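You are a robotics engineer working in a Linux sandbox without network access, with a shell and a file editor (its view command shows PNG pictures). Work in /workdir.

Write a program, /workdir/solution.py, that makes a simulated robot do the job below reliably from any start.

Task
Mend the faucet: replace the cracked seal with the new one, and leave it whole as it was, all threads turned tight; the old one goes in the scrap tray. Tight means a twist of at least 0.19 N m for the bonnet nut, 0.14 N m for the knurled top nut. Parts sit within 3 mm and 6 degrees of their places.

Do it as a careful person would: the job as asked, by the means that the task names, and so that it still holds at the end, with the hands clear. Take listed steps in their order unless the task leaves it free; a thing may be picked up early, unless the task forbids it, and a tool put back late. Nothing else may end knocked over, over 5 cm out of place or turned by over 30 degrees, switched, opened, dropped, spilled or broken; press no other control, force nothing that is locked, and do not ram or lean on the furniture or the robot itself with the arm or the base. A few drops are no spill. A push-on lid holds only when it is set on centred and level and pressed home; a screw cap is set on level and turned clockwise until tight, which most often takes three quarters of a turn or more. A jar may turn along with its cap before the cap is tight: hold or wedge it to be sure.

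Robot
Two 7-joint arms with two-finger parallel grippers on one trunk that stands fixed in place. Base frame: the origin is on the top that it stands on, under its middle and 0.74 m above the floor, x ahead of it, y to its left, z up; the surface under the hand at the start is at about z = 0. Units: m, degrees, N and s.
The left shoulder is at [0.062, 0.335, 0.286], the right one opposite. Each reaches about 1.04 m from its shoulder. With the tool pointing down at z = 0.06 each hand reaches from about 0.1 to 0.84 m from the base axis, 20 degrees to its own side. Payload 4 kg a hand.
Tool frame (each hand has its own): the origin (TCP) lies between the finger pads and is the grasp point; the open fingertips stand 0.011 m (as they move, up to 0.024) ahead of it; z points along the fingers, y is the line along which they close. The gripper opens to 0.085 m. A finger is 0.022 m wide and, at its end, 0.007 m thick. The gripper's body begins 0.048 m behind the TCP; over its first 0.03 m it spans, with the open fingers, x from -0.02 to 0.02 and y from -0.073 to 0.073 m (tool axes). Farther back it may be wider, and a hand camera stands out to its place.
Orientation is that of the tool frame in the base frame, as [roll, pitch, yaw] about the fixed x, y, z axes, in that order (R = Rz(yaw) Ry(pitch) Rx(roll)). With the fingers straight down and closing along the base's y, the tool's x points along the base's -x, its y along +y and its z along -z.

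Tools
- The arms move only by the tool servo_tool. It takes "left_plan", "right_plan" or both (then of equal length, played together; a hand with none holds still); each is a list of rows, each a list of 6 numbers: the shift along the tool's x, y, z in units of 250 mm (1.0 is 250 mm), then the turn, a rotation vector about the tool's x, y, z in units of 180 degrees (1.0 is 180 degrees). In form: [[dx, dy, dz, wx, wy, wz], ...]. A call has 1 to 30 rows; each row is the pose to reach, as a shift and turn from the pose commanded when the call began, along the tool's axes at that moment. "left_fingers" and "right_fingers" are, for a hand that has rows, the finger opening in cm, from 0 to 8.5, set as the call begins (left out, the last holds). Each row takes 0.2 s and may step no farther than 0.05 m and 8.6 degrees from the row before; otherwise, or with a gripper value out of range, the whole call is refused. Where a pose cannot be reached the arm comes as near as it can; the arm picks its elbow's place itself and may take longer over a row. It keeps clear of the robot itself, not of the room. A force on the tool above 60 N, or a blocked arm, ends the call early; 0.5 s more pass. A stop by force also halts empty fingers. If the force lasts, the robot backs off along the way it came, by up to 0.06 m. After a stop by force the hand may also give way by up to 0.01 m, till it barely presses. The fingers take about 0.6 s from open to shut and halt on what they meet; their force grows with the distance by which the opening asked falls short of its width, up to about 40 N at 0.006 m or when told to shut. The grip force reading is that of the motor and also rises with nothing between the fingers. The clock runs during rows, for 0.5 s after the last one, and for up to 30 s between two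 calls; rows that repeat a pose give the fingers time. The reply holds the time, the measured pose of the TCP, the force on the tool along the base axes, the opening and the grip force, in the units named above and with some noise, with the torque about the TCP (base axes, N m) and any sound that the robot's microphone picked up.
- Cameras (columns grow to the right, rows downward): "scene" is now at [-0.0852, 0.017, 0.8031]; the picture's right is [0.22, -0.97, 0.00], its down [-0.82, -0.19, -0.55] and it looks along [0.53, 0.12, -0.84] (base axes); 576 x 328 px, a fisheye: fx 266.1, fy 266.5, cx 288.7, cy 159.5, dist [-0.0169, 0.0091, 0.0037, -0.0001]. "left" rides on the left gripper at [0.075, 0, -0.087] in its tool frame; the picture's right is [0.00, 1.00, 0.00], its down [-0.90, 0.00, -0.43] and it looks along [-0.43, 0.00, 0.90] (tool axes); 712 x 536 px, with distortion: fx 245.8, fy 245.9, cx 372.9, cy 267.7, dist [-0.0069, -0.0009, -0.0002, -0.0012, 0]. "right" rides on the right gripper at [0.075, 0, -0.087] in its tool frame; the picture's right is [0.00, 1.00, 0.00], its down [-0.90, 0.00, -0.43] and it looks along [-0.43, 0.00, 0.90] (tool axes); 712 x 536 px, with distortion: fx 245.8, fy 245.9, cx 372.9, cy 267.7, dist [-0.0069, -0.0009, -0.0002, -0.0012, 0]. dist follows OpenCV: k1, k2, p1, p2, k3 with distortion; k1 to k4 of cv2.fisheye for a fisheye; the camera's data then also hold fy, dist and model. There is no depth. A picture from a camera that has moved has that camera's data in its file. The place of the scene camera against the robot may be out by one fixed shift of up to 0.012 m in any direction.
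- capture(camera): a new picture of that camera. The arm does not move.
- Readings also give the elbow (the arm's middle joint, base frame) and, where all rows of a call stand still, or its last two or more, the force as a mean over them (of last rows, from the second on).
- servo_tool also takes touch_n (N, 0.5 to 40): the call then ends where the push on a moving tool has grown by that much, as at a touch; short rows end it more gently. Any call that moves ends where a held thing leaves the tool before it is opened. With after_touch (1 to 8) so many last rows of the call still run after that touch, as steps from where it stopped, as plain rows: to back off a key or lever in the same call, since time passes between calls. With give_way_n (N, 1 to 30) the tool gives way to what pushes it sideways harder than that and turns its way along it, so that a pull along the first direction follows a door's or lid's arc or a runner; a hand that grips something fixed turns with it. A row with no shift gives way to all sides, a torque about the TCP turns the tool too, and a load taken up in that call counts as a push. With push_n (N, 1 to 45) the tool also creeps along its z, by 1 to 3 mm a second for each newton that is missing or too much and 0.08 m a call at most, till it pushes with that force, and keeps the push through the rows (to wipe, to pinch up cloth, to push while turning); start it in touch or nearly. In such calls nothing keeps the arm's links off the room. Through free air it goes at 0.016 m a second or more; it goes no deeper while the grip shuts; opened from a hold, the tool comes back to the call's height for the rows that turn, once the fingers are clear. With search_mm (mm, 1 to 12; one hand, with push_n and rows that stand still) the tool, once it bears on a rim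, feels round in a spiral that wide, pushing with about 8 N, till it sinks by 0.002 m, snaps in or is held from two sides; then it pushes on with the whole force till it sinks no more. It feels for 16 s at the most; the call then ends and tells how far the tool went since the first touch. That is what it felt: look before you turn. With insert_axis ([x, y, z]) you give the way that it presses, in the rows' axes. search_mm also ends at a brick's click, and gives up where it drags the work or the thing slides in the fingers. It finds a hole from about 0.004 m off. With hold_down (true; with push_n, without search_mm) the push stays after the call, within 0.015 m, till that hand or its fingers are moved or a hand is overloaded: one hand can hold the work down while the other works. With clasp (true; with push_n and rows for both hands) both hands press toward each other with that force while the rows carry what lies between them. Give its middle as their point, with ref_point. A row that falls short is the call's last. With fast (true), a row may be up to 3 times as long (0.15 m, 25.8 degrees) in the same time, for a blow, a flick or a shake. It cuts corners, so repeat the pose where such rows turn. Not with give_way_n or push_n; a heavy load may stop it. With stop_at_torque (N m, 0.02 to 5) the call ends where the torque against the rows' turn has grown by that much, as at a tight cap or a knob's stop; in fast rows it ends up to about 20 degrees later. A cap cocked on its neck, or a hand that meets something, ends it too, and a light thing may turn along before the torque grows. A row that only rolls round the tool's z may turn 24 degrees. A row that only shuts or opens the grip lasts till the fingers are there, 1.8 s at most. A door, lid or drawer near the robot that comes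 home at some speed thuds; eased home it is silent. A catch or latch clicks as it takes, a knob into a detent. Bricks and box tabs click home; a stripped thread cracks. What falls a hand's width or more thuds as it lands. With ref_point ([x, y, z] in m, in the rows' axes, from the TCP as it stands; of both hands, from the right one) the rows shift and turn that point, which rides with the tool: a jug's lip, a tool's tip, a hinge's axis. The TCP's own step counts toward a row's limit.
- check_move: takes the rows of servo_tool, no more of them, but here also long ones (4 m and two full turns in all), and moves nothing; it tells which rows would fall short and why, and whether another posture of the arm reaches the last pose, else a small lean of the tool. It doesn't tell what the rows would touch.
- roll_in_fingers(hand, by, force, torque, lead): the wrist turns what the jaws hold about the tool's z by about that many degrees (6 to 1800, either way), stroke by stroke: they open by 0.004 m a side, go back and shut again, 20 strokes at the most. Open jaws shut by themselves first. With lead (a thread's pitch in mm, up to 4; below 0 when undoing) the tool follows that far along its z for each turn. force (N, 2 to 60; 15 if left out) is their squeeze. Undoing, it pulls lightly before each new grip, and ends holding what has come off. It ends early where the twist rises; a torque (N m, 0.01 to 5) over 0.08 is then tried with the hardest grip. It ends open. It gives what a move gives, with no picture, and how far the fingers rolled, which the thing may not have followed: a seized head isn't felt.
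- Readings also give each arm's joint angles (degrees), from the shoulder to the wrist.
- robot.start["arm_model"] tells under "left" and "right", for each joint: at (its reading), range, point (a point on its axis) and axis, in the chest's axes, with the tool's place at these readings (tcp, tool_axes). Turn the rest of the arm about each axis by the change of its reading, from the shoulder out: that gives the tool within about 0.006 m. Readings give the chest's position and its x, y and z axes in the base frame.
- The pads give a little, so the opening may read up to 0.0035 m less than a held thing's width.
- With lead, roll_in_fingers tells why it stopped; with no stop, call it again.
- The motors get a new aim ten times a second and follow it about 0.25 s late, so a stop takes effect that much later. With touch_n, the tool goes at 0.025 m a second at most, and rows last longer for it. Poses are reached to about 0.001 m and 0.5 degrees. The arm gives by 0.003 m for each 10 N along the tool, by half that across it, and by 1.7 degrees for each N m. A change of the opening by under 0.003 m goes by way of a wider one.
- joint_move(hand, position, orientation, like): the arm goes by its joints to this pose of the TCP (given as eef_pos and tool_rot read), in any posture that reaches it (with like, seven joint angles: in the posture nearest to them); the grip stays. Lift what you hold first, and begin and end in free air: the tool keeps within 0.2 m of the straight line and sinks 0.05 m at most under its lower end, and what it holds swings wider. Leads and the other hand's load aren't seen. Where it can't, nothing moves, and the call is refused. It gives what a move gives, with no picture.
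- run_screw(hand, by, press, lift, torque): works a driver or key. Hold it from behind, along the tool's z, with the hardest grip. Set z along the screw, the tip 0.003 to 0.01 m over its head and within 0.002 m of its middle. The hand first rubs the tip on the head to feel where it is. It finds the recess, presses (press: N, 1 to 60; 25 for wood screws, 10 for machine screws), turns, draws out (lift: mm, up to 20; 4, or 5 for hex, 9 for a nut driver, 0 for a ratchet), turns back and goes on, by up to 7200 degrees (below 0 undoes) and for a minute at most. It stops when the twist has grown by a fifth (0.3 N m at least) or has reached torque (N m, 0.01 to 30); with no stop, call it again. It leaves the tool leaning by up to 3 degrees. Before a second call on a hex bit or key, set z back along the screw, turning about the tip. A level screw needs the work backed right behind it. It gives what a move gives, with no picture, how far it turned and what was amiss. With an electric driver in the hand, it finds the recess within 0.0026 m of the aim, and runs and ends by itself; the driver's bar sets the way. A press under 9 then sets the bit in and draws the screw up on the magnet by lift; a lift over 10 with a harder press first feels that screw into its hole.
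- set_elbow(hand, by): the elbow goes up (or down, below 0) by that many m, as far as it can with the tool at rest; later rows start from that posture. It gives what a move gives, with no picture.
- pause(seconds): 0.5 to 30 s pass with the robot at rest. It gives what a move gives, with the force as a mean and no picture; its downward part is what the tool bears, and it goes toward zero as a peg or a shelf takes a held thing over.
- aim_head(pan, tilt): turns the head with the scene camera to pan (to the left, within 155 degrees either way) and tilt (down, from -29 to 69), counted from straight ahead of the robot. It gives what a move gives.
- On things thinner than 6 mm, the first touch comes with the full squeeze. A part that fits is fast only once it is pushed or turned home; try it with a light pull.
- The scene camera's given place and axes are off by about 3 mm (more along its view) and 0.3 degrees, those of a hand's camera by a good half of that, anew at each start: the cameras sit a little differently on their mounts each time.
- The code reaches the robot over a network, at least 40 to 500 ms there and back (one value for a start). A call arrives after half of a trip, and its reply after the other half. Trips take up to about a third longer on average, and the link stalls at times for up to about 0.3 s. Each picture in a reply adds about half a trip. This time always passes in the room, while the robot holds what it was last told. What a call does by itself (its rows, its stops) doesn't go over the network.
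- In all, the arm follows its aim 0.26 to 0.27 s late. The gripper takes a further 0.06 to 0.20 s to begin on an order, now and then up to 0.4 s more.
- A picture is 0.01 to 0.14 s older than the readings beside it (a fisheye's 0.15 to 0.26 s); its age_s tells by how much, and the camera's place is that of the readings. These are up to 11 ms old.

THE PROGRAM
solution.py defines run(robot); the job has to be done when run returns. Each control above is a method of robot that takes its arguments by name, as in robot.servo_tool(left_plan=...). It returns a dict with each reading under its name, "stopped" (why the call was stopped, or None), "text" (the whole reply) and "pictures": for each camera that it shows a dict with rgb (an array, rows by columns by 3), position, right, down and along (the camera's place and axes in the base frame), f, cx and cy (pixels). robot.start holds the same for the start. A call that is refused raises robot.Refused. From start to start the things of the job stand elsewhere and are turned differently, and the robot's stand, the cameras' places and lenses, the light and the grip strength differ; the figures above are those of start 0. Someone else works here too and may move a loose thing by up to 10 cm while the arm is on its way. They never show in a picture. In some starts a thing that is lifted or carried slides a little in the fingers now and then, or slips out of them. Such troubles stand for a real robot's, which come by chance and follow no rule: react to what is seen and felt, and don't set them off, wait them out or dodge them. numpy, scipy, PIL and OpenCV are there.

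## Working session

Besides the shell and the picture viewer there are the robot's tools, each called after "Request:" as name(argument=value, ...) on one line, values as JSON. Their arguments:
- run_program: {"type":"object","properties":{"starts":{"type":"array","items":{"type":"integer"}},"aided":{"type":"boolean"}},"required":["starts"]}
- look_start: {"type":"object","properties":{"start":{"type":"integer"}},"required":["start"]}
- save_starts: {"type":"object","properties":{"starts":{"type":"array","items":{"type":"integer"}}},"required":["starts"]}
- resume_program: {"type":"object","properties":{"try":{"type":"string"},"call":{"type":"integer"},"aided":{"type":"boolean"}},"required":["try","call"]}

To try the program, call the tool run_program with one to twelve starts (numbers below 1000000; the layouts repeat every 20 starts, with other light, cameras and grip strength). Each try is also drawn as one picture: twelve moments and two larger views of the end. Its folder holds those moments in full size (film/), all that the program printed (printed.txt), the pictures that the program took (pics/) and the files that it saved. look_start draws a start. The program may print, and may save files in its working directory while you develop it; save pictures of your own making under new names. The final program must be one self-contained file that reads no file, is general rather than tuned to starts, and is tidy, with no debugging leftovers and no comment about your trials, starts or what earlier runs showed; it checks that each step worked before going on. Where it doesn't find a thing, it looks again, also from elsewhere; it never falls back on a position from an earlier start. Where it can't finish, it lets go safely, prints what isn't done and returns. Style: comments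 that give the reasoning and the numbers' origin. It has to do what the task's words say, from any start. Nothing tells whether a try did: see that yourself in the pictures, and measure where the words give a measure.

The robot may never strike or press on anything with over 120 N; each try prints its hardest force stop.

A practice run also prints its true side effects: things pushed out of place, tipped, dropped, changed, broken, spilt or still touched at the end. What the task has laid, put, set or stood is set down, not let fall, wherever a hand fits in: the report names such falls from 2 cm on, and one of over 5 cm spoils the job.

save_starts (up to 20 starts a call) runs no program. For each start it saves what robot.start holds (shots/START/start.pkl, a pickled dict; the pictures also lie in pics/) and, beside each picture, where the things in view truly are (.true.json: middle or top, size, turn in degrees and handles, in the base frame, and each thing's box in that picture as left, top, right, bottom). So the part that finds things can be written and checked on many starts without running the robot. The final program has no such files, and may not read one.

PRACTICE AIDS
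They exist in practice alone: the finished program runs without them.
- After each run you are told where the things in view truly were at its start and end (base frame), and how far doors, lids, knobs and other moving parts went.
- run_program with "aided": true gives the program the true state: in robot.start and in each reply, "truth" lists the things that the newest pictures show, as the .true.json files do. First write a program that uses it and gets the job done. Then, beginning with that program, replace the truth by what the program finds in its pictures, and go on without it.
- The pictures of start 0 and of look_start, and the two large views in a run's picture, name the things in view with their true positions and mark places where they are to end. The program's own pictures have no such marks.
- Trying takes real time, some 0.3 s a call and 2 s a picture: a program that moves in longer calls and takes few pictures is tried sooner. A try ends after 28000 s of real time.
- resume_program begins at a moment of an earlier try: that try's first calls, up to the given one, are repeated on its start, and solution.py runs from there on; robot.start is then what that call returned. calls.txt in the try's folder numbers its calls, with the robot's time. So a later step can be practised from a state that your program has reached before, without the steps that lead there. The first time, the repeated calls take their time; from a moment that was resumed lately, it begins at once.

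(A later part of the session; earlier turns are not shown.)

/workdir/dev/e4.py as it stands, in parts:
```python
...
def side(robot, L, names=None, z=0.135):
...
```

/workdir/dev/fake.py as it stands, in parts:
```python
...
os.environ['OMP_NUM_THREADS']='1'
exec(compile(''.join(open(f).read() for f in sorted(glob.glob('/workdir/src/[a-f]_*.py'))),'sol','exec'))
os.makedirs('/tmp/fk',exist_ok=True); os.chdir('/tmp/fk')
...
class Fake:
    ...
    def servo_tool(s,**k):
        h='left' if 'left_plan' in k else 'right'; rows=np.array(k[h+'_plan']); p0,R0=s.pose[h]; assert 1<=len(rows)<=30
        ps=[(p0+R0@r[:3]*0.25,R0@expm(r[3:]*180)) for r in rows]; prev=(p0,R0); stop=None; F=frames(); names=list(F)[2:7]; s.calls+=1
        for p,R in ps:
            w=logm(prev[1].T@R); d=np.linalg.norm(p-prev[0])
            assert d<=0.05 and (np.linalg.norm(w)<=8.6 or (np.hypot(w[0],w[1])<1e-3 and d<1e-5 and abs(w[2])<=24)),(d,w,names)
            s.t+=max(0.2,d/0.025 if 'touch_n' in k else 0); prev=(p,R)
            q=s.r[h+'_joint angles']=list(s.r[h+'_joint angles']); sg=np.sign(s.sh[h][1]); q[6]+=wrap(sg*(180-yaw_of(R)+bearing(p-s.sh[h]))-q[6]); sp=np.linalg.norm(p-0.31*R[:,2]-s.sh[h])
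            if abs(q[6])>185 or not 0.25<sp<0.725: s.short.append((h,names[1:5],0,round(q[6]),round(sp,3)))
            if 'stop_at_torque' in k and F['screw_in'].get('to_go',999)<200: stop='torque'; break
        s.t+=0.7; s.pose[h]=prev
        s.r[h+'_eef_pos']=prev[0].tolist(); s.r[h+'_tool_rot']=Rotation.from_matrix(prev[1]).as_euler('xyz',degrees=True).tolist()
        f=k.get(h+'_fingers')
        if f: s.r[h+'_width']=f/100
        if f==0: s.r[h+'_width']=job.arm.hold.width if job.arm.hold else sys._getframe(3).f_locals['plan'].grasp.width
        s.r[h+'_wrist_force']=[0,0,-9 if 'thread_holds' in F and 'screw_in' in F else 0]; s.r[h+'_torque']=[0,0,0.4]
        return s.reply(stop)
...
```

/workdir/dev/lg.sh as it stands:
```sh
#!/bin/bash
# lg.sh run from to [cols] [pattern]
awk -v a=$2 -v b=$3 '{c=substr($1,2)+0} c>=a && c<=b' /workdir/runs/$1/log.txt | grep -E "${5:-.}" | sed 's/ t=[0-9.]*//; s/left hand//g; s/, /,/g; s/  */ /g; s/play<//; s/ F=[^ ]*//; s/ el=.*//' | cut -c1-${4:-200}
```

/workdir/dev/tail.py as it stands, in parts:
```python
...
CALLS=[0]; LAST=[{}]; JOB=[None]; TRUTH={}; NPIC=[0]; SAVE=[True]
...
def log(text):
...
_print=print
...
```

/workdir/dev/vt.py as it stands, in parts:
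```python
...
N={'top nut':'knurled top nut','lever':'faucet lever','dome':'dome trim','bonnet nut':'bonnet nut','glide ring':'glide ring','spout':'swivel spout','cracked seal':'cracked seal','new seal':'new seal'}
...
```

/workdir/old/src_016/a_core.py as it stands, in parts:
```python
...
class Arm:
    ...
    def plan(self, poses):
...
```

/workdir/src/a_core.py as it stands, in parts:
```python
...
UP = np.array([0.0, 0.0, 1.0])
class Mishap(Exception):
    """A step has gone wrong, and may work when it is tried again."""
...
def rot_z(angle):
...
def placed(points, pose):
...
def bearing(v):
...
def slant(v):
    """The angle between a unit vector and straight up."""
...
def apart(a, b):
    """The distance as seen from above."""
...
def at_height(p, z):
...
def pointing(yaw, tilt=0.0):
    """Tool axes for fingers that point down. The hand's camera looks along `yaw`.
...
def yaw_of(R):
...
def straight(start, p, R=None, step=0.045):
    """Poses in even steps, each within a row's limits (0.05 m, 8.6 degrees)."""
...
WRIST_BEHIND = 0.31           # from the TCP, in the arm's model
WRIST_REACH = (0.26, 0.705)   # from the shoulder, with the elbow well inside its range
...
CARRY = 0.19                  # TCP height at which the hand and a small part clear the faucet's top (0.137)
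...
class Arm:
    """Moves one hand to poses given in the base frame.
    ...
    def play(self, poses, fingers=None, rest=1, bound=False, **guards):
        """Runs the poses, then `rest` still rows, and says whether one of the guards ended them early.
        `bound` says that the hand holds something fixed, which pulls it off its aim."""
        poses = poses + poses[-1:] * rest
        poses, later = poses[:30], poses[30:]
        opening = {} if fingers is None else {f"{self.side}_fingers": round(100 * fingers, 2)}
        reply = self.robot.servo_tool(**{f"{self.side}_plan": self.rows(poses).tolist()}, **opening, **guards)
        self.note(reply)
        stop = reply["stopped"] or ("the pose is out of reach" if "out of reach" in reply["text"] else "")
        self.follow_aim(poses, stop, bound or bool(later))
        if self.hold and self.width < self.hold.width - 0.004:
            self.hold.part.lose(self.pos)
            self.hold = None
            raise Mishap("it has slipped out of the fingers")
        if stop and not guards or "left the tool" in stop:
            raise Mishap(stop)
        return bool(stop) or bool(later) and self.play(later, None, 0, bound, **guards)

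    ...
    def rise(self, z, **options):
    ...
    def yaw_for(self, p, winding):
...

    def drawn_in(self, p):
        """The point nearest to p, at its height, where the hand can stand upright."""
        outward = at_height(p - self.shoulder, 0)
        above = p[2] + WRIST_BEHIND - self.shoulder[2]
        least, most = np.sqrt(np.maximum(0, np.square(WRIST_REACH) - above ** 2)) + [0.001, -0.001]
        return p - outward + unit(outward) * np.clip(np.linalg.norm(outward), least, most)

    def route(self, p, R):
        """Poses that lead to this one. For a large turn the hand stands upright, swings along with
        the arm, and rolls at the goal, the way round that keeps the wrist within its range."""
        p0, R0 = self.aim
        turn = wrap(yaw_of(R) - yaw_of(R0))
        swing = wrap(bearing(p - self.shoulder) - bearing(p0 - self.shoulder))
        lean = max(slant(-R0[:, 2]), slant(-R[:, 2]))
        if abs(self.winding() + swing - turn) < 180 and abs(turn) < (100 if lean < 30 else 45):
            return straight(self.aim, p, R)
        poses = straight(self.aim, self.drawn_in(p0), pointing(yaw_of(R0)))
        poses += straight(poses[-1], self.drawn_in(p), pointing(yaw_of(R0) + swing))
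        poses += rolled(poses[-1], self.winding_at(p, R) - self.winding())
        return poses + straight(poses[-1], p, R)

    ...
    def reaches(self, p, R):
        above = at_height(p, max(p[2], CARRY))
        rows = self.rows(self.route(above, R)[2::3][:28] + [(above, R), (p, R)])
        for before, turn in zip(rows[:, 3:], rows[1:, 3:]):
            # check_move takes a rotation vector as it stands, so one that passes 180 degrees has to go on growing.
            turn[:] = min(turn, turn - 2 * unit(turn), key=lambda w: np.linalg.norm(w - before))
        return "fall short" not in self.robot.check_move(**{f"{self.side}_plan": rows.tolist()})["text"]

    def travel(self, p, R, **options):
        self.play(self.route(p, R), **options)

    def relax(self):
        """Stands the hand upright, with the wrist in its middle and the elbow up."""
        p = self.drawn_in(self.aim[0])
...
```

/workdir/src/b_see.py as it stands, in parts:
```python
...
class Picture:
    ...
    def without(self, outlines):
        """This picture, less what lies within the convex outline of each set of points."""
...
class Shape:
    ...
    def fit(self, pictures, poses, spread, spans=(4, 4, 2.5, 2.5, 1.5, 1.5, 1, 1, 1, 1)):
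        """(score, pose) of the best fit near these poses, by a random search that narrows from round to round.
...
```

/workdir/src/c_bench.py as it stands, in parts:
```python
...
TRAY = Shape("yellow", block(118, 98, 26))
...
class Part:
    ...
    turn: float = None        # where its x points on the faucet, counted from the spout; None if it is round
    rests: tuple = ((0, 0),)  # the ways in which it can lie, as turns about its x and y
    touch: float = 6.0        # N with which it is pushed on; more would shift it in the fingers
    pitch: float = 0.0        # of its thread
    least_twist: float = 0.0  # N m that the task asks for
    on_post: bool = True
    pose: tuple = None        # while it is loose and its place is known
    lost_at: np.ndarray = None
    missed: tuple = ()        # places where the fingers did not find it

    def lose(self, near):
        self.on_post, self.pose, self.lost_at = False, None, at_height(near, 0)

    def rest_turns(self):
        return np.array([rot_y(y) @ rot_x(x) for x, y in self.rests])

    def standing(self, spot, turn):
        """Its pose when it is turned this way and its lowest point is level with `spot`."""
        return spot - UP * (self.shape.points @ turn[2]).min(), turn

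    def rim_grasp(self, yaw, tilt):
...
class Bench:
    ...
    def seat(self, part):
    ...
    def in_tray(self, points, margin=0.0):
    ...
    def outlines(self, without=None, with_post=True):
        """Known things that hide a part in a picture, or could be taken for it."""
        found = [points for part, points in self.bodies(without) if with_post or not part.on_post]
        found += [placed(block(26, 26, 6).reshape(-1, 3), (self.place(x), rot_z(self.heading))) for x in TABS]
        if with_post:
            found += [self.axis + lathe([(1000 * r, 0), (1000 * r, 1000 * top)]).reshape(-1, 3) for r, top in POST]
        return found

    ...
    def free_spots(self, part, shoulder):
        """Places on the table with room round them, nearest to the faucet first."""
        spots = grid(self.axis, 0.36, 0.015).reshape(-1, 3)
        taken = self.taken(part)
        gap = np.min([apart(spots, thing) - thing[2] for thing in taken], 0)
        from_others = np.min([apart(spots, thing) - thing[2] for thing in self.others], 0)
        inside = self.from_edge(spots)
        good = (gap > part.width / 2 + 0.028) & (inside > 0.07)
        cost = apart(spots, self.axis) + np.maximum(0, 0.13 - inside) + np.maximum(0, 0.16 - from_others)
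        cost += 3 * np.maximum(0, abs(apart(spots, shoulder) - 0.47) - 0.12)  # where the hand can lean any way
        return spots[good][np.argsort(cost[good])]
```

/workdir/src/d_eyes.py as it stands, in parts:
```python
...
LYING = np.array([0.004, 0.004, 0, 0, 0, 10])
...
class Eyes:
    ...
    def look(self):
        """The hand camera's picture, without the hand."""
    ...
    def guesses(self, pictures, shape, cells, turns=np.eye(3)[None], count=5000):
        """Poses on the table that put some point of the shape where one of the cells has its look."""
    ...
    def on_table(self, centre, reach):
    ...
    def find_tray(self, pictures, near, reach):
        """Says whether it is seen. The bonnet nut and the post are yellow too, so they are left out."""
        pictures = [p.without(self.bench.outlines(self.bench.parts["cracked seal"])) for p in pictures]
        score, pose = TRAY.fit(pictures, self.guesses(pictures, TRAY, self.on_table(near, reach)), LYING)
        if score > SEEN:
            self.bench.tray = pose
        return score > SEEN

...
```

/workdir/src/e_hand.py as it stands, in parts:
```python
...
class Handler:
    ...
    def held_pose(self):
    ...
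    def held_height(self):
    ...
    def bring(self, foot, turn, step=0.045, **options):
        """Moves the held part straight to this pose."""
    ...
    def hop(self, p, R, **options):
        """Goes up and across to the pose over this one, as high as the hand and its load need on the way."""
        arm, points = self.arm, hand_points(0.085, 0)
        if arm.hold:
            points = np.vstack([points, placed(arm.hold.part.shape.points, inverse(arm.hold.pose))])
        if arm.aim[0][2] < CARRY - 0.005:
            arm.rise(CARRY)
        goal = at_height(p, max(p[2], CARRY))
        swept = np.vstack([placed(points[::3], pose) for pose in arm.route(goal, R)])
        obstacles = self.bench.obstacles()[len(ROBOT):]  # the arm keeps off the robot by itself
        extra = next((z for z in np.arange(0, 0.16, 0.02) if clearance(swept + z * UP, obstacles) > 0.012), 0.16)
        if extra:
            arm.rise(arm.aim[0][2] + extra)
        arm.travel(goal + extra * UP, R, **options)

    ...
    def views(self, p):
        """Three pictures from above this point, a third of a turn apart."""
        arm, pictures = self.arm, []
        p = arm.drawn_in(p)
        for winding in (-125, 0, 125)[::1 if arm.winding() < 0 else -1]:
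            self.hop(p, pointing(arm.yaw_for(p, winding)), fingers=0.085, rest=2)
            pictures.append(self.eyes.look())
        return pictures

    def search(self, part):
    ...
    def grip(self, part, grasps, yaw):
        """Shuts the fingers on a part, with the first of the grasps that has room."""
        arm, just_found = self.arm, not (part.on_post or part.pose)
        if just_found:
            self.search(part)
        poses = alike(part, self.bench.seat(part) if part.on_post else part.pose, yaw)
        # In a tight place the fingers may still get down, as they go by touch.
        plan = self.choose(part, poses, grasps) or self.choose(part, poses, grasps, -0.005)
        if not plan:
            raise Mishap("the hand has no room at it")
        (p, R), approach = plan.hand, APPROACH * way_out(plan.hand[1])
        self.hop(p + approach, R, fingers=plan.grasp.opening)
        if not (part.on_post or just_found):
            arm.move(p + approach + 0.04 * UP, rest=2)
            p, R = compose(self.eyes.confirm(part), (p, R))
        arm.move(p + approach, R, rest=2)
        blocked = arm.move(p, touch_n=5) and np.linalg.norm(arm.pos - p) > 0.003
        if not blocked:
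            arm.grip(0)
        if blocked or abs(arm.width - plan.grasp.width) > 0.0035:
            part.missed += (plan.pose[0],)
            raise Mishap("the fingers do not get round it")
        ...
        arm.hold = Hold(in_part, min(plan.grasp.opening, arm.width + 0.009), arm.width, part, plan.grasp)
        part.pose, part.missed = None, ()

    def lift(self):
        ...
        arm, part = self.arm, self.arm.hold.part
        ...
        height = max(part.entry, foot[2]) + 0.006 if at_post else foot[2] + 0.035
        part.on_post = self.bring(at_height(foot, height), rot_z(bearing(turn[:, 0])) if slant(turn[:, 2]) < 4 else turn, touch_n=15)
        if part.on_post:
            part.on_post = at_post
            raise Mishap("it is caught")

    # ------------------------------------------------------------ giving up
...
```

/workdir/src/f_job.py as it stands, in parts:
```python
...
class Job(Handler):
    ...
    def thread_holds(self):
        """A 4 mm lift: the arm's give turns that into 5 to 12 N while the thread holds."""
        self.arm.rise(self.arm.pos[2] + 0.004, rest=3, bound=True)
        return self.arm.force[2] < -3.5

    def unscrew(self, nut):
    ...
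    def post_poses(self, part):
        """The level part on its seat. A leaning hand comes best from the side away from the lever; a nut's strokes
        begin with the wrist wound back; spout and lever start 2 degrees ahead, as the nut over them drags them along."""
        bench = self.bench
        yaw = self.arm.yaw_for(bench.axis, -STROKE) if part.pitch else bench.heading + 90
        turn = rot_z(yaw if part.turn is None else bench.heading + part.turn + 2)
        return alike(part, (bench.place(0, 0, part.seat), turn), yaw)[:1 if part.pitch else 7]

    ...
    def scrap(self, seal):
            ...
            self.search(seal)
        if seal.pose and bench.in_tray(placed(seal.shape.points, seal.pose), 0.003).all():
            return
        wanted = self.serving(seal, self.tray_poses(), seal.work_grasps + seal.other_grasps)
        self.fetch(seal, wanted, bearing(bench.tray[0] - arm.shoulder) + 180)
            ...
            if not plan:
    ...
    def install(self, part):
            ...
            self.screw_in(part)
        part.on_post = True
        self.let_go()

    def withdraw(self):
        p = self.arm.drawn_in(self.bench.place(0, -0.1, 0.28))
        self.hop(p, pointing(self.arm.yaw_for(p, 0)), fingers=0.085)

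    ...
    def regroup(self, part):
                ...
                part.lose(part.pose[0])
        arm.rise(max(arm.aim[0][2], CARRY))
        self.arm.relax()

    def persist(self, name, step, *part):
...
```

```bash
cd /workdir; cat > dev/ed.py <<'E'
def sub(f,a,b):
    s=open(f).read(); assert s.count(a)==1,(f,a,s.count(a)); open(f,'w').write(s.replace(a,b))
A,B,C,D,E,F=['/workdir/src/'+n for n in('a_core.py','b_see.py','c_bench.py','d_eyes.py','e_hand.py','f_job.py')]
E
python3 - <<'EOF'
exec(open('/workdir/dev/ed.py').read())
# arm
sub(A,'''            self.hold.part.lose(self.pos)
            self.hold = None
''','''            self.hold.part.lose(self.pos, fell=True)
            self.hold = None
''')
sub(A,'''    def drawn_in(self, p):
        """The point nearest to p, at its height, where the hand can stand upright."""
        outward = at_height(p - self.shoulder, 0)
        above = p[2] + WRIST_BEHIND - self.shoulder[2]
        least, most = np.sqrt(np.maximum(0, np.square(WRIST_REACH) - above ** 2)) + [0.001, -0.001]
''','''    def drawn_in(self, p, fingers=-UP):
        """The point nearest to p, at its height, where the hand can stand with its fingers pointing this way."""
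        wrist = p - WRIST_BEHIND * fingers - self.shoulder
        outward = at_height(wrist, 0)
        least, most = np.sqrt(np.maximum(0, np.square(WRIST_REACH) - wrist[2] ** 2)) + [0.001, -0.001]
''')
sub(A,'''        the arm, and rolls at the goal, the way round that keeps the wrist within its range."""
        p0, R0 = self.aim
''','''        the arm, and rolls at the goal, the way round that keeps the wrist within its range."""
        start = p0, R0 = at_height(self.aim[0], max(self.aim[0][2], CARRY)), self.aim[1]
''')
sub(A,'''            return straight(self.aim, p, R)
        poses = straight(self.aim, self.drawn_in(p0), pointing(yaw_of(R0)))
''','''            return straight(start, p, R)
        poses = straight(start, self.drawn_in(p0), pointing(yaw_of(R0)))
''')
sub(A,'''"""Poses that lead to this one. For a large turn the hand stands upright, swings along with
        the arm, and rolls at the goal, the way round that keeps the wrist within its range."""''','''"""Poses that lead from carrying height to this one. For a large turn the hand stands upright,
        swings along with the arm, and rolls at the goal, the way round that keeps the wrist within its range."""''')
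sub(A,'''        rows = self.rows(self.route(above, R)[2::3][:28] + [(above, R), (p, R)])
''','''        route = self.route(above, R)
        rows = self.rows(route[::3][:28] + [(above, R), (p, R)])
''')
sub(A,'''        route = self.route(above, R)
        rows = self.rows(route[::3]''','''        rows = self.rows(self.route(above, R)[::3]''')
sub(A,'''    def travel(self, p, R, **options):
        self.play(self.route(p, R), **options)
''','''    def travel(self, p, R, **options):
        if self.aim[0][2] < CARRY - 0.003:
            self.rise(CARRY)
        self.play(self.route(p, R), **options)
''')
sub(E,'''        if arm.aim[0][2] < CARRY - 0.005:
            arm.rise(CARRY)
        goal''','''        goal''')
sub(E,'''        if extra:
            arm.rise(arm.aim[0][2] + extra)
''','''        if extra:
            arm.rise(max(arm.aim[0][2], CARRY) + extra)
''')
sub(F,'''        arm.rise(max(arm.aim[0][2], CARRY))
        self.arm.relax()
''','''        arm.rise(max(arm.aim[0][2], CARRY))
        arm.relax()
''')
# parts
sub(C,'''    missed: tuple = ()        # places where the fingers did not find it

    def lose(self, near):
        self.on_post, self.pose, self.lost_at = False, None, at_height(near, 0)
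''','''    fell: bool = False        # since it was last in the fingers
    missed: tuple = ()        # places where the fingers did not find it

    def lose(self, near, fell=False):
        self.on_post, self.pose, self.lost_at = False, None, at_height(near, 0)
        self.fell |= fell
''')
sub(E,'part.pose, part.missed = None, ()','part.pose, part.missed, part.fell = None, (), False')
sub(C,'''        if with_post:
            found +=''','''        if without and without.shape.look == TRAY.look:
            found.append(placed(TRAY.points, self.tray))
        if with_post:
            found +=''')
sub(C,'''        cost = apart(spots, self.axis) + np.maximum(0, 0.13 - inside) + np.maximum(0, 0.16 - from_others)
''','''        cost = apart(spots, self.axis) + np.maximum(0, 0.13 - inside) + 2 * np.maximum(0, 0.16 - from_others)
''')
# tray
sub(D,'''        score, pose = TRAY.fit(pictures, self.guesses(pictures, TRAY, self.on_table(near, reach)), LYING)
''','''        starts = [self.guesses(pictures, TRAY, self.on_table(near, reach))] + [self.bench.tray] * bool(self.bench.tray)
        score, pose = max((TRAY.fit(pictures, poses, LYING) for poses in starts), key=lambda fit: fit[0])
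''')
sub(F,'''        if seal.pose and bench.in_tray(placed(seal.shape.points, seal.pose), 0.003).all():
            return
''','''        # It is to be set down, so even if it has fallen into the tray it is taken up again, as long as there is hope of that.
        if seal.pose and bench.in_tray(placed(seal.shape.points, seal.pose), 0.003).all() and (self.attempt > 8 or not seal.fell):
            return
''')
# views
sub(E,'''        """Three pictures from above this point, a third of a turn apart."""
        arm, pictures = self.arm, []
        p = arm.drawn_in(p)
        for winding in (-125, 0, 125)[::1 if arm.winding() < 0 else -1]:
            self.hop(p, pointing(arm.yaw_for(p, winding)), fingers=0.085, rest=2)
            pictures.append(self.eyes.look())
        return pictures
''','''        """Three pictures from above this point: a third of a turn apart or, where the hand has to lean out, side by side."""
        arm, pictures = self.arm, []
        near, inward = arm.drawn_in(p), arm.yaw_for(p, 0)
        stations = [(near, pointing(arm.yaw_for(near, winding))) for winding in (-125, 0, 125)[::1 if arm.winding() < 0 else -1]]
        if apart(p, arm.shoulder) > apart(near, arm.shoulder) + 0.07:
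            R = pointing(inward, -40)
            stations = [(arm.drawn_in(p + rot_z(inward) @ shift, R[:, 2]), R) for shift in ([0, 0.1, 0], [0.12, 0, 0], [0, -0.1, 0])]
        for station in stations:
            with suppress(Mishap):  # a picture from where the arm got to serves as well
                self.hop(*station, fingers=0.085, rest=2)
            pictures.append(self.eyes.look())
        return pictures
''')
# lift, threads
sub(E,'''        part.on_post = self.bring(at_height(foot, height), rot_z(bearing(turn[:, 0])) if slant(turn[:, 2]) < 4 else turn, touch_n=15)
        if part.on_post:
            part.on_post = at_post
            raise Mishap("it is caught")
''','''        stopped = self.bring(at_height(foot, height), rot_z(bearing(turn[:, 0])) if slant(turn[:, 2]) < 4 else turn, touch_n=15)
        caught = stopped or self.held_height() < height - 0.004
        part.on_post = caught and at_post
        if caught:
            raise Mishap("it is caught")
''')
sub(F,'''        """A 4 mm lift: the arm's give turns that into 5 to 12 N while the thread holds."""
        self.arm.rise(self.arm.pos[2] + 0.004, rest=3, bound=True)
        return self.arm.force[2] < -3.5
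''','''        """A 7 mm lift. While the thread holds, the hand stays behind, and the arm's give turns the lift into some 12 N."""
        arm, before = self.arm, self.arm.pos[2]
        arm.rise(before + 0.007, rest=3, bound=True)
        holds = arm.force[2] < -5 or arm.pos[2] < before + 0.003
        if holds:
            arm.rise(before, bound=True)
        return holds
''')
sub(F,'''        """The level part on its seat. A leaning hand comes best from the side away from the lever; a nut's strokes
        begin with the wrist wound back; spout and lever start 2 degrees ahead, as the nut over them drags them along."""''','''        """The level part on its seat. A leaning hand comes best from the side away from the lever,
        and a nut's strokes begin with the wrist wound back."""''')
sub(F,'bench.heading + part.turn + 2)','bench.heading + part.turn)')
sub(F,'''        part.on_post = True
        self.let_go()
''','''        part.on_post = True
        if part.turn is not None:
            # Spout and lever are left a little ahead, since the nut over them drags them back by 2 to 6 degrees.
            self.bring(self.held_pose()[0], rot_z(3.5) @ plan.pose[1], bound=True)
        self.let_go()
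''')
EOF
sed -i "s/s.t+=0.7; s.pose\[h\]=prev/s.t+=0.7; s.pose[h]=prev/" dev/fake.py
cat > dev/chaos.py <<'E'

# ---- chaos: deliberate drops while carrying
CH={'n':None,'count':{},'rng':None,'p':0.55,'max':2}
_lift=Job.lift
def lift(s):
    _lift(s)
    if CH['rng'] is None: CH['rng']=np.random.default_rng(int(s.arm.robot.start['pictures']['scene']['rgb'].sum())+SEED)
    name=s.arm.hold.part.name; CH['n']=None
    if CH['count'].get(name,0)<CH['max'] and CH['rng'].random()<CH['p'] and (not ONLY or name in ONLY): CH['n']=int(CH['rng'].integers(1,24))
Job.lift=lift
_play=Arm.play
def play(s,poses,fingers=None,rest=1,bound=False,**guards):
    if s.hold and CH['n'] is not None and not bound and not guards and not s.hold.part.on_post:
        if CH['n']<=min(len(poses),29):
            k=CH['n']; CH['n']=None; part=s.hold.part; CH['count'][part.name]=CH['count'].get(part.name,0)+1
            if k>2: _play(s,poses[:k-2],rest=0)
            hold,s.hold=s.hold,None
            _play(s,poses[max(0,k-2):k+1],hold.width+CH['rng'].choice([0.004,0.02]),rest=2)
            s.hold=hold; log(f'CHAOS drop {part.name}')
            _play(s,[s.aim],0,rest=3)
            log('CHAOS still held'); return _play(s,straight(s.aim,*poses[min(k,len(poses)-1)])+poses[k+1:],fingers,rest)
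        CH['n']-=len(poses)
    return _play(s,poses,fingers,rest,bound,**guards)
Arm.play=play
_let=Job.let_go
def let_go(s): CH['n']=None; return _let(s)
Job.let_go=let_go
def print(*a):
    log('PRINT '+' '.join(map(str,a)))
    if a[0].startswith(('Stopped','The faucet')): _print(f"[c{CALLS[0]}]",a[0][:110],CH['count'])
SEED=0; ONLY=()
E
python3 - <<'E'
s=open('/workdir/dev/fake.py').read()
s=s.replace("s.r[h+'_wrist_force']=[0,0,-9","s.r[h+'_wrist_force']=[0,0,-9")
open('/workdir/dev/fake.py','w').write(s)
E
cd dev; python3 fake.py 2 3 | cut -c1-400; cd ..; dev/build.sh dev/chaos.py
```

```text
2: top n [-165, -90] 0; <lever back 0.0 g1> lever [-60, -195] 0; dome [-195, -150] 0; bonne [0, -240] 0; glide [-180, -240] 38; <spout back 0.0 g1> crack [-271, 1] 38; <spout back 3.3 g1> <lever back 0.0 g1> The faucet has its new seal and is whole again; the cracked seal lies in the tray.
  -> sim 647 cpu 12 calls 292 checks 47 []
3: top n [90, -90] 0; lever [150, -60] 0; dome [90, -165] 0; bonne [225, 0] 0; glide [165, -195] 38; crack [240, -90] 38; <crack back 0.0 g4> crack [-271, 2] 45; <spout back 7.2 g0> The faucet has its new seal and is whole again; the cracked seal lies in the tray.
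  -> sim 689 cpu 9 calls 305 checks 45 []
1616 solution.py
```

Request:
run_program(starts=[60,62,63,65,69,71,76,77], aided=true)

```text
start 60: the program ran to its end; ended at 1606 s after 693 calls; force stops 0; side effects: wf spout was dropped, not set down; wf nut was dropped, not set down; wf lever was dropped, not set down; picture: runs/023_start60/film.png
truly, at the start (base frame, m): new seal middle [0.381, 0.265, 0.005], turned 137.0 degrees; swivel spout middle [0.431, 0.06, 0.055], turned -180.0 degrees; glide ring middle [0.499, 0.06, 0.059], turned -180.0 degrees; dome trim middle [0.5, 0.06, 0.094], turned 180.0 degrees; faucet lever middle [0.5, 0.03, 0.111], turned 180.0 degrees; bonnet nut middle [0.5, 0.06, 0.079], turned -180.0 degrees; knurled top nut middle [0.5, 0.06, 0.129], turned -180.0 degrees; cracked seal middle [0.5, 0.06, 0.014], turned 180.0 degrees; scrap tray top [0.77, 0.06, 0.004], turned -180.0 degrees; faucet leaflet middle [0.591, -0.295, 0.133], turned -161.0 degrees
truly, at the end (base frame, m): new seal middle [0.5, 0.06, 0.014], turned 134.0 degrees; swivel spout middle [0.432, 0.058, 0.055], turned -179.0 degrees; glide ring middle [0.5, 0.06, 0.059], turned 120.0 degrees; dome trim middle [0.5, 0.06, 0.094], turned -180.0 degrees; faucet lever middle [0.483, -0.028, 0.008], turned -142.0 degrees; bonnet nut middle [0.5, 0.06, 0.079], turned 78.0 degrees; knurled top nut middle [0.44, -0.031, 0.009], turned 149.0 degrees; cracked seal middle [0.772, 0.055, 0.009], turned 5.0 degrees; scrap tray top [0.77, 0.06, 0.004], turned -180.0 degrees; faucet leaflet middle [0.591, -0.295, 0.133], turned -161.0 degrees; scrap tray middle [0.77, 0.06, 0.013], turned -180.0 degrees
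[c693] Stopped, as it went wrong 12 times. Not done: put on the lever; put on the top nut; take the hand away. {'bonnet nut': 2, 'glide ring': 1, 'spout': 2, 'lever': 1}

start 62: the program ran to its end; ended at 395 s after 168 calls; force stops 0; side effects: none; picture: runs/023_start62/film.png
truly, at the start (base frame, m): new seal middle [0.335, 0.164, 0.005], turned -7.0 degrees; swivel spout middle [0.16, 0.119, 0.055], turned 90.0 degrees; glide ring middle [0.16, 0.051, 0.059], turned 90.0 degrees; dome trim middle [0.16, 0.05, 0.094], turned 90.0 degrees; faucet lever middle [0.13, 0.05, 0.111], turned 90.0 degrees; bonnet nut middle [0.16, 0.05, 0.079], turned 90.0 degrees; knurled top nut middle [0.16, 0.05, 0.129], turned 90.0 degrees; cracked seal middle [0.16, 0.05, 0.014], turned 90.0 degrees; scrap tray top [0.16, -0.22, 0.004], turned 90.0 degrees; scrap tray middle [0.16, -0.22, 0.013], turned 90.0 degrees
truly, at the end (base frame, m): new seal middle [0.335, 0.164, 0.005], turned -7.0 degrees; swivel spout middle [0.16, 0.119, 0.055], turned 90.0 degrees; glide ring middle [0.16, 0.051, 0.059], turned 90.0 degrees; dome trim middle [0.163, 0.324, 0.009], turned 129.0 degrees; faucet lever middle [0.356, -0.041, 0.008], turned -180.0 degrees; bonnet nut middle [0.16, 0.05, 0.079], turned 90.0 degrees; knurled top nut middle [0.25, -0.116, 0.009], turned 95.0 degrees; cracked seal middle [0.16, 0.05, 0.014], turned 90.0 degrees; scrap tray top [0.16, -0.22, 0.004], turned 90.0 degrees; faucet leaflet middle [-0.216, 0.085, 0.133], turned 77.0 degrees
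[c168] Stopped, as it went wrong 12 times. Not done: take off the dome; take off the bonnet nut; take off the glide r {}

start 63: the program ran to its end; ended at 1535 s after 692 calls; force stops 0; side effects: wf worn was dropped, not set down; picture: runs/023_start63/film.png
truly, at the start (base frame, m): new seal middle [0.624, -0.03, 0.005], turned 77.0 degrees; swivel spout middle [0.581, 0.06, 0.055], turned -180.0 degrees; glide ring middle [0.649, 0.06, 0.059], turned -180.0 degrees; dome trim middle [0.65, 0.06, 0.094], turned 180.0 degrees; faucet lever middle [0.65, 0.03, 0.111], turned 180.0 degrees; bonnet nut middle [0.65, 0.06, 0.079], turned -180.0 degrees; cracked seal middle [0.65, 0.06, 0.014], turned 180.0 degrees; scrap tray top [0.92, 0.06, 0.004], turned -180.0 degrees; faucet leaflet middle [0.598, -0.21, 0.133], turned -177.0 degrees
truly, at the end (base frame, m): new seal middle [0.65, 0.06, 0.014], turned -15.0 degrees; swivel spout middle [0.582, 0.058, 0.055], turned -179.0 degrees; glide ring middle [0.65, 0.06, 0.059], turned 151.0 degrees; dome trim middle [0.65, 0.059, 0.094], turned -176.0 degrees; faucet lever middle [0.77, -0.008, 0.013], turned -90.0 degrees; bonnet nut middle [0.65, 0.06, 0.079], turned 124.0 degrees; knurled top nut middle [0.56, 0.15, 0.009], turned 1.0 degrees; cracked seal middle [0.92, 0.06, 0.009], turned -45.0 degrees; scrap tray top [0.92, 0.06, 0.004], turned 180.0 degrees; scrap tray middle [0.92, 0.06, 0.013], turned 180.0 degrees; faucet leaflet middle [0.598, -0.21, 0.133], turned -177.0 degrees
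[c692] Stopped, as it went wrong 12 times. Not done: put on the lever; put on the top nut; take the hand away. {'bonnet nut': 2, 'cracked seal': 2, 'lever': 1}

start 65: the program ran to its end; ended at 1110 s after 481 calls; force stops 0; side effects: none; picture: runs/023_start65/film.png
truly, at the start (base frame, m): new seal middle [0.32, 0.242, 0.005], turned 45.0 degrees; swivel spout middle [0.481, 0.11, 0.055], turned -180.0 degrees; glide ring middle [0.549, 0.11, 0.059], turned -180.0 degrees; dome trim middle [0.55, 0.11, 0.094], turned -180.0 degrees; faucet lever middle [0.55, 0.08, 0.111], turned -180.0 degrees; bonnet nut middle [0.55, 0.11, 0.079], turned -180.0 degrees; knurled top nut middle [0.55, 0.11, 0.129], turned -180.0 degrees; cracked seal middle [0.55, 0.11, 0.014], turned -180.0 degrees; scrap tray top [0.82, 0.11, 0.004], turned -180.0 degrees; faucet leaflet middle [0.651, -0.162, 0.133], turned -168.0 degrees
truly, at the end (base frame, m): new seal middle [0.32, 0.242, 0.005], turned 45.0 degrees; swivel spout middle [0.482, 0.1, 0.054], turned -171.0 degrees; glide ring middle [0.549, 0.11, 0.059], turned -174.0 degrees; dome trim middle [0.461, 0.276, 0.009], turned -180.0 degrees; faucet lever middle [0.399, 0.203, 0.008], turned 2.0 degrees; bonnet nut middle [0.55, 0.11, 0.088], turned 138.0 degrees; knurled top nut middle [0.447, 0.177, 0.009], turned 35.0 degrees; cracked seal middle [0.55, 0.11, 0.014], turned -174.0 degrees; scrap tray top [0.82, 0.11, 0.004], turned -180.0 degrees; faucet leaflet middle [0.651, -0.162, 0.133], turned -168.0 degrees; scrap tray middle [0.82, 0.11, 0.013], turned -180.0 degrees
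[c481] Stopped, as it went wrong 12 times. Not done: take off the bonnet nut; take off the glide ring; take off the s {'lever': 2}

start 69: the program ran to its end; ended at 1392 s after 571 calls; force stops 1, the hardest at 60 N; side effects: none; picture: runs/023_start69/film.png
truly, at the start (base frame, m): new seal middle [0.287, 0.17, 0.005], turned -154.0 degrees; swivel spout middle [0.381, 0.06, 0.055], turned -180.0 degrees; glide ring middle [0.449, 0.06, 0.059], turned -180.0 degrees; dome trim middle [0.45, 0.06, 0.094], turned 180.0 degrees; faucet lever middle [0.45, 0.03, 0.111], turned 180.0 degrees; bonnet nut middle [0.45, 0.06, 0.079], turned -180.0 degrees; knurled top nut middle [0.45, 0.06, 0.129], turned -180.0 degrees; cracked seal middle [0.45, 0.06, 0.014], turned 180.0 degrees; scrap tray top [0.72, 0.06, 0.004], turned -180.0 degrees
truly, at the end (base frame, m): new seal middle [0.45, 0.06, 0.014], turned -137.0 degrees; swivel spout middle [0.382, 0.055, 0.054], turned -175.0 degrees; glide ring middle [0.333, 0.054, 0.006], turned 167.0 degrees; dome trim middle [0.526, -0.045, 0.009], turned 165.0 degrees; faucet lever middle [0.45, -0.067, 0.008], turned 180.0 degrees; bonnet nut middle [0.314, -0.014, 0.014], turned 48.0 degrees; knurled top nut middle [0.39, -0.03, 0.009], turned 135.0 degrees; cracked seal middle [0.721, 0.06, 0.009], turned 180.0 degrees; faucet leaflet middle [0.557, -0.343, 0.133], turned 176.0 degrees; scrap tray middle [0.72, 0.06, 0.013], turned 180.0 degrees
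[c571] Stopped, as it went wrong 12 times. Not done: put on the glide ring; put on the bonnet nut; put on the dome; p {'lever': 1, 'glide ring': 2}

start 71: the program ran to its end; ended at 1322 s after 558 calls; force stops 0; side effects: none; picture: runs/023_start71/film.png
truly, at the start (base frame, m): new seal middle [0.292, 0.019, 0.005], turned -138.0 degrees; swivel spout middle [0.381, 0.06, 0.055], turned -180.0 degrees; glide ring middle [0.449, 0.06, 0.059], turned -180.0 degrees; dome trim middle [0.45, 0.06, 0.094], turned 180.0 degrees; faucet lever middle [0.45, 0.03, 0.111], turned 180.0 degrees; bonnet nut middle [0.45, 0.06, 0.079], turned -180.0 degrees; knurled top nut middle [0.45, 0.06, 0.129], turned -180.0 degrees; cracked seal middle [0.45, 0.06, 0.014], turned 180.0 degrees; scrap tray top [0.72, 0.06, 0.004], turned -180.0 degrees; faucet leaflet middle [0.554, -0.311, 0.133], turned 180.0 degrees
truly, at the end (base frame, m): new seal middle [0.45, 0.06, 0.014], turned 156.0 degrees; swivel spout middle [0.382, 0.063, 0.055], turned 177.0 degrees; glide ring middle [0.45, 0.06, 0.059], turned 117.0 degrees; dome trim middle [0.45, 0.059, 0.094], turned -166.0 degrees; faucet lever middle [0.449, 0.03, 0.111], turned 178.0 degrees; bonnet nut middle [0.45, 0.06, 0.079], turned 68.0 degrees; knurled top nut middle [0.45, 0.06, 0.129], turned 44.0 degrees; cracked seal middle [0.722, 0.06, 0.009], turned -179.0 degrees; scrap tray top [0.72, 0.059, 0.004], turned 180.0 degrees; scrap tray middle [0.72, 0.059, 0.013], turned 180.0 degrees; faucet leaflet middle [0.554, -0.311, 0.133], turned 180.0 degrees
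[c558] The faucet has its new seal and is whole again; the cracked seal lies in the tray. {'new seal': 2, 'spout': 1}

start 76: the program ran to its end; ended at 1217 s after 536 calls; force stops 0; side effects: wf worn was dropped, not set down; picture: runs/023_start76/film.png
truly, at the start (base frame, m): new seal middle [0.449, 0.231, 0.005], turned 141.0 degrees; swivel spout middle [0.581, 0.11, 0.055], turned -180.0 degrees; glide ring middle [0.649, 0.11, 0.059], turned -180.0 degrees; dome trim middle [0.65, 0.11, 0.094], turned -180.0 degrees; faucet lever middle [0.65, 0.08, 0.111], turned -180.0 degrees; bonnet nut middle [0.65, 0.11, 0.079], turned -180.0 degrees; knurled top nut middle [0.65, 0.11, 0.129], turned -180.0 degrees; cracked seal middle [0.65, 0.11, 0.014], turned -180.0 degrees; scrap tray top [0.92, 0.11, 0.004], turned -180.0 degrees; faucet leaflet middle [0.54, -0.163, 0.133], turned -179.0 degrees
truly, at the end (base frame, m): new seal middle [0.554, 0.351, 0.005], turned 65.0 degrees; swivel spout middle [0.741, 0.181, 0.027], turned 104.0 degrees; glide ring middle [0.515, 0.035, 0.006], turned -120.0 degrees; dome trim middle [0.44, 0.106, 0.009], turned 134.0 degrees; faucet lever middle [0.481, 0.3, 0.008], turned 81.0 degrees; bonnet nut middle [0.605, 0.335, 0.014], turned 34.0 degrees; knurled top nut middle [0.556, 0.205, 0.009], turned -1.0 degrees; cracked seal middle [0.65, 0.11, 0.014], turned -167.0 degrees; scrap tray top [0.927, 0.13, 0.004], turned -180.0 degrees; faucet leaflet middle [0.54, -0.163, 0.133], turned -179.0 degrees; scrap tray middle [0.927, 0.13, 0.013], turned -180.0 degrees
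[c536] Stopped, as it went wrong 12 times. Not done: put on the new seal; put on the spout; put on the glide ring; pu {'lever': 1, 'dome': 1, 'bonnet nut': 2, 'cracked seal': 1, 'new seal': 2}

start 77: the program ran to its end; ended at 1489 s after 584 calls; force stops 1, the hardest at 63 N; side effects: none; picture: runs/023_start77/film.png
truly, at the start (base frame, m): new seal middle [0.297, 0.125, 0.005], turned -107.0 degrees; swivel spout middle [0.381, 0.06, 0.055], turned -180.0 degrees; glide ring middle [0.449, 0.06, 0.059], turned -180.0 degrees; dome trim middle [0.45, 0.06, 0.094], turned 180.0 degrees; faucet lever middle [0.45, 0.03, 0.111], turned 180.0 degrees; bonnet nut middle [0.45, 0.06, 0.079], turned -180.0 degrees; knurled top nut middle [0.45, 0.06, 0.129], turned -180.0 degrees; cracked seal middle [0.45, 0.06, 0.014], turned 180.0 degrees; scrap tray top [0.72, 0.06, 0.004], turned -180.0 degrees; faucet leaflet middle [0.543, -0.176, 0.133], turned -174.0 degrees
truly, at the end (base frame, m): new seal middle [0.449, 0.06, 0.014], turned -92.0 degrees; swivel spout middle [0.478, 0.118, 0.072], turned 82.0 degrees; glide ring middle [0.509, 0.269, 0.006], turned -179.0 degrees; dome trim middle [0.24, 0.029, 0.009], turned 150.0 degrees; faucet lever middle [0.339, 0.202, 0.008], turned 45.0 degrees; bonnet nut middle [0.405, 0.284, 0.014], turned 69.0 degrees; knurled top nut middle [0.615, 0.15, 0.009], turned 62.0 degrees; cracked seal middle [0.722, 0.06, 0.009], turned -180.0 degrees; scrap tray top [0.72, 0.06, 0.004], turned -180.0 degrees; faucet leaflet middle [0.479, -0.164, 0.133], turned 177.0 degrees
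[c584] Stopped, as it went wrong 12 times. Not done: put on the spout; put on the glide ring; put on the bonnet nut;  {'spout': 2}
```

```bash
cd /workdir; cat > dev/st.sh <<'E'
#!/bin/bash
# st.sh run from to : the story of a run
awk -v a=${2:-0} -v b=${3:-9999} '{c=substr($1,2)+0} c>=a && c<=b' /workdir/runs/$1/log.txt | grep -E "PRINT|CHAOS|< find |< grip|set_down|hang_on|EXC|force|blocked|is_bare  = False${4:+|$4}" | sed -E 's/ t=[0-9.]*//; s/left hand//g; s/, /,/g; s/  */ /g; s/ F=[^ ]*//; s/ J7=.*//; s/ SC [0-9. ]*/ /; s/(PRINT) [^:]*:/\1/; s/; the commanded.*//; s/(\.[0-9][0-9])[0-9]+ \(/\1 (/; s/([0-9]+)\.[0-9]([],])/\1\2/g; s/(find .*)\| p=.*/\1/; s/(set_down .*)\| p=.*/\1/; s/(grip .*)\| p=[^ ]*/\1/; s/ -?[0-9.]+ = None//' | cut -c1-170
E
chmod +x dev/st.sh; dev/st.sh 023_start62 60 | head -8; dev/lg.sh 023_start62 88 110 250; echo; dev/st.sh 023_start65 90 | head -50
```

```text
c62 > set_down Plan(([250,-114,0] [x-100.9 sl0]) hand yaw -101 lean 0 back 1.5) 
c73 < grip lever ([160,49,103] [x-179.8 sl0]) lean 0 yaw -180 work True  w=23.3
c78 > set_down Plan(([355,-9,0] [x-89.8 sl0]) hand yaw -90 lean 0 back 1.3) 
c89 < grip dome ([160,50,86] [x-180.0 sl0]) lean 0 yaw -180 work True  w=47.8
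c92 PRINT it has slipped out of the fingers | p=[161,48,192] w=36.8
c103 < find dome [161,48,0] 0.247 = (0.69 ([-84,268,21] [x111.5 sl95])) ERR [-251,-62,11] true [0.163,0.324,0.009] yaw 129.0 tilt 180 
c109 < find dome [-88,260,0] 0.1 = (0.50 ([-100,169,26] [x-68.3 sl105])) ERR [-271,-152,15] true [0.163,0.324,0.009] yaw 129.0 tilt 180 
c109 PRINT the hand has no room at it | p=[-88,259,189] w=85.1
c89 < grip dome 180.1 = None ([160.4,50.9,86.0] [x-180.0 sl0]) lean 0 yaw -180 work True | p=[160.3,50.9,109.0] w=47.8 J7=-28
c92 PRINT take off the dome: it has slipped out of the fingers | p=[161.7,48.6,192.1] w=36.8 J7=-44
c92 > regroup dome | p=[161.7,48.6,192.1] w=36.8 J7=-44
c97 !! set_elbow relax<regroup out of reach,approached as far as the arm can: row 1
c97 > remove dome | p=[160.8,49.4,222.4] w=63.6 J7=15
c97 > search dome | p=[160.8,49.4,222.4] w=63.6 J7=15
c99 PIC 9 look<views<search<remove | p=[162.9,48.2,189.6] w=85.1 J7=-62
c101 PIC 10 look<views<search<remove | p=[161.8,46.9,189.6] w=85.1 J7=30
c103 PIC 11 look<views<search<remove | p=[161.5,47.6,189.7] w=85.1 J7=141
c103 < find dome [161.7,48.6,0.0] 0.247 = (0.6987 ([-84.7,268.9,21.1] [x111.5 sl95])) SC 1.31 1.32 0.62 0.76 0.52 0.52 ERR [-251.1,-62.8,11.3] true [0.163,0.324,0.009] yaw 129.0 tilt 180 | p=[161.5,47.6,189.7] w=85.1 J7=141
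c105 PIC 12 look<views<search<remove | p=[-89.8,262.3,189.8] w=85.1 J7=121
c107 PIC 13 look<views<search<remove | p=[-87.6,259.8,190.0] w=85.1 J7=4
c109 PIC 14 look<views<search<remove | p=[-88.1,259.7,189.6] w=85.1 J7=-119
c109 < find dome [-88.3,260.8,0.0] 0.1 = (0.5081 ([-100.3,169.6,26.9] [x-68.3 sl105])) SC 0.62 0.76 0.52 0.52 0.40 0.57 ERR [-271.3,-152.5,15.7] true [0.163,0.324,0.009] yaw 129.0 tilt 180 | p=[-88.1,259.7,189.6] w=85.1 J7=-119
c109 PRINT take off the dome: the hand has no room at it | p=[-88.1,259.7,189.6] w=85.1 J7=-119
c109 > regroup dome | p=[-88.1,259.7,189.6] w=85.1 J7=-119

c90 < find lever [400,170,0] 0.247 = (0.83 ([398,192,17] [x-39.5 sl180])) ERR [-1,0,0] true [0.423,0.173,0.008] yaw -129.0 tilt 3 
c97 < grip lever ([400,194,17] [x-39.7 sl180]) lean 25 yaw -40 work False  w=23.0
c102 > set_down Plan(([399,169,18] [x-129.6 sl108]) hand yaw -130 lean 47 back 3.4) 
c114 < find lever [399,170,0] 0.247 = (0.79 ([381,149,17] [x-132.0 sl180])) ERR [0,-0,0] true [0.361,0.127,0.008] yaw 138.0 tilt 3 
c118 PRINT the fingers do not get round it | p=[374,142,59] w=39.4
c129 < find lever [381,149,0] 0.247 = (0.69 ([380,149,20] [x-133.1 sl173])) ERR [-0,-0,4] true [0.361,0.127,0.008] yaw 138.0 tilt 3 
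c135 PRINT the fingers do not get round it | p=[368,141,45] w=39.2
c146 < find lever [380,149,0] 0.247 = (0.58 ([381,148,17] [x-132.0 sl180])) ERR [0,-0,0] true [0.361,0.127,0.008] yaw 138.0 tilt 3 
c152 PRINT the fingers do not get round it | p=[373,139,59] w=39.1
c163 < find lever [381,148,0] 0.247 = (0.48 ([381,148,0] [x-132.5 sl0])) ERR [-0,-0,0] true [0.361,0.127,0.008] yaw 138.0 tilt 3 
c169 < find lever [381,148,0] 0.39 = (0.58 ([381,149,17] [x-132.3 sl180])) ERR [0,0,0] true [0.361,0.127,0.008] yaw 138.0 tilt 3 
c175 < find lever [375,142,0] 0.1 = (0.47 ([381,148,17] [x-131.9 sl180])) ERR [0,-0,0] true [0.361,0.127,0.008] yaw 138.0 tilt 3 
c181 < find lever [631,148,0] 0.39 = (0.45 ([382,149,17] [x-133.5 sl180])) ERR [0,0,0] true [0.361,0.127,0.008] yaw 138.0 tilt 3 
c187 < find lever [376,142,0] 0.1 = (0.46 ([381,148,17] [x-132.4 sl180])) ERR [0,-0,0] true [0.361,0.127,0.008] yaw 138.0 tilt 3 
c193 < find lever [381,398,0] 0.39 = (0.51 ([377,149,23] [x-132.3 sl159])) ERR [-0,-0,4] true [0.361,0.127,0.008] yaw 138.0 tilt 3 
c199 < find lever [374,141,0] 0.1 = (0.46 ([381,148,17] [x-132.3 sl180])) ERR [0,-0,0] true [0.361,0.127,0.008] yaw 138.0 tilt 3 
c205 < find lever [131,148,0] 0.39 = (0.56 ([374,149,23] [x-130.5 sl151])) ERR [-1,-1,2] true [0.361,0.127,0.008] yaw 138.0 tilt 3 
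c211 < find lever [373,140,0] 0.1 = (0.45 ([381,148,17] [x-131.5 sl180])) ERR [0,-0,0] true [0.361,0.127,0.008] yaw 138.0 tilt 3 
c217 < find lever [381,-101,0] 0.39 = (0.77 ([381,147,19] [x-132.5 sl170])) ERR [0,-0,-1] true [0.361,0.127,0.008] yaw 138.0 tilt 3 
c223 < find lever [375,142,0] 0.1 = (0.44 ([381,148,17] [x-132.0 sl180])) ERR [0,-1,0] true [0.361,0.127,0.008] yaw 138.0 tilt 3 
c223 PRINT it is nowhere but where the fingers have missed it | p=[374,142,189] w=85.0
c234 < find lever [381,148,0] 0.247 = (0.78 ([381,148,17] [x-132.0 sl180])) ERR [0,-0,0] true [0.361,0.127,0.008] yaw 138.0 tilt 3 
c246 < grip lever ([381,149,17] [x-132.0 sl180]) lean 0 yaw 48 work False  w=23.1
c251 > set_down Plan(([399,199,17] [x-102.1 sl105]) hand yaw 78 lean 75 back 1.9) 
c263 < find lever [400,200,0] 0.247 = (0.76 ([391,171,24] [x-110.5 sl167])) ERR [-0,-0,4] true [0.383,0.144,0.008] yaw 158.0 tilt 3 
c268 < grip lever ([391,170,24] [x-110.5 sl167]) lean 13 yaw 68 work False  w=24.1
c273 > set_down Plan(([459,274,17] [x-111.8 sl105]) hand yaw 68 lean 75 back 2.8) 
c285 < find lever [460,274,0] 0.247 = (0.77 ([443,242,26] [x-113.7 sl170])) ERR [-0,0,5] true [0.433,0.215,0.008] yaw 156.0 tilt 3 
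c291 < grip lever ([442,242,25] [x-113.8 sl170]) lean 10 yaw 65 work False  w=23.6
c296 CHAOS drop lever | p=[429,230,190] w=27.2
c297 PRINT it has slipped out of the fingers | p=[428,230,190] w=0.0
c308 < find lever [428,230,0] 0.247 = (0.78 ([493,190,20] [x93.6 sl161])) ERR [-0,-0,5] true [0.495,0.221,0.008] yaw 2.0 tilt 3 
c314 < find lever [496,200,0] 0.1 = (0.81 ([496,191,0] [x91.8 sl0])) ERR [0,0,0] true [0.495,0.221,0.008] yaw 2.0 tilt 3 
c321 < grip lever ([496,188,0] [x92.1 sl0]) lean 0 yaw -88 work True  w=22.9
c326 > set_down Plan(([399,169,0] [x92.0 sl0]) hand yaw -88 lean 0 back 0.0) 
c337 < grip dome ([550,109,86] [x-90.1 sl0]) lean 0 yaw -90 work True  w=47.9
c342 > set_down Plan(([459,274,0] [x-90.1 sl0]) hand yaw -90 lean 0 back 0.0) 
c353 < grip bonnet nut ([549,110,64] [x5.8 sl0]) lean 0 yaw 6 work True  w=49.7
c354 PRINT the pose is out of reach | p=[549,110,91] w=49.7
c364 < grip bonnet nut ([550,110,64] [x5.8 sl0]) lean 0 yaw 6 work True  w=49.2
c365 PRINT the pose is out of reach | p=[549,110,91] w=48.8
c375 < grip bonnet nut ([549,110,64] [x5.5 sl0]) lean 0 yaw 5 work True  w=48.3
c376 PRINT the pose is out of reach | p=[551,108,92] w=48.3
c386 < grip bonnet nut ([549,110,64] [x5.8 sl0]) lean 0 yaw 6 work True  w=48.9
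c387 PRINT the pose is out of reach | p=[550,109,91] w=48.9
c397 < grip bonnet nut ([549,110,64] [x5.9 sl0]) lean 0 yaw 6 work True  w=49.5
c398 PRINT the pose is out of reach | p=[550,109,91] w=49.5
c408 < grip bonnet nut ([549,110,64] [x5.9 sl0]) lean 0 yaw 6 work True  w=49.6
c409 PRINT the pose is out of reach | p=[549,110,91] w=49.6
c419 < grip bonnet nut ([549,110,64] [x5.7 sl0]) lean 0 yaw 6 work True  w=49.8
```

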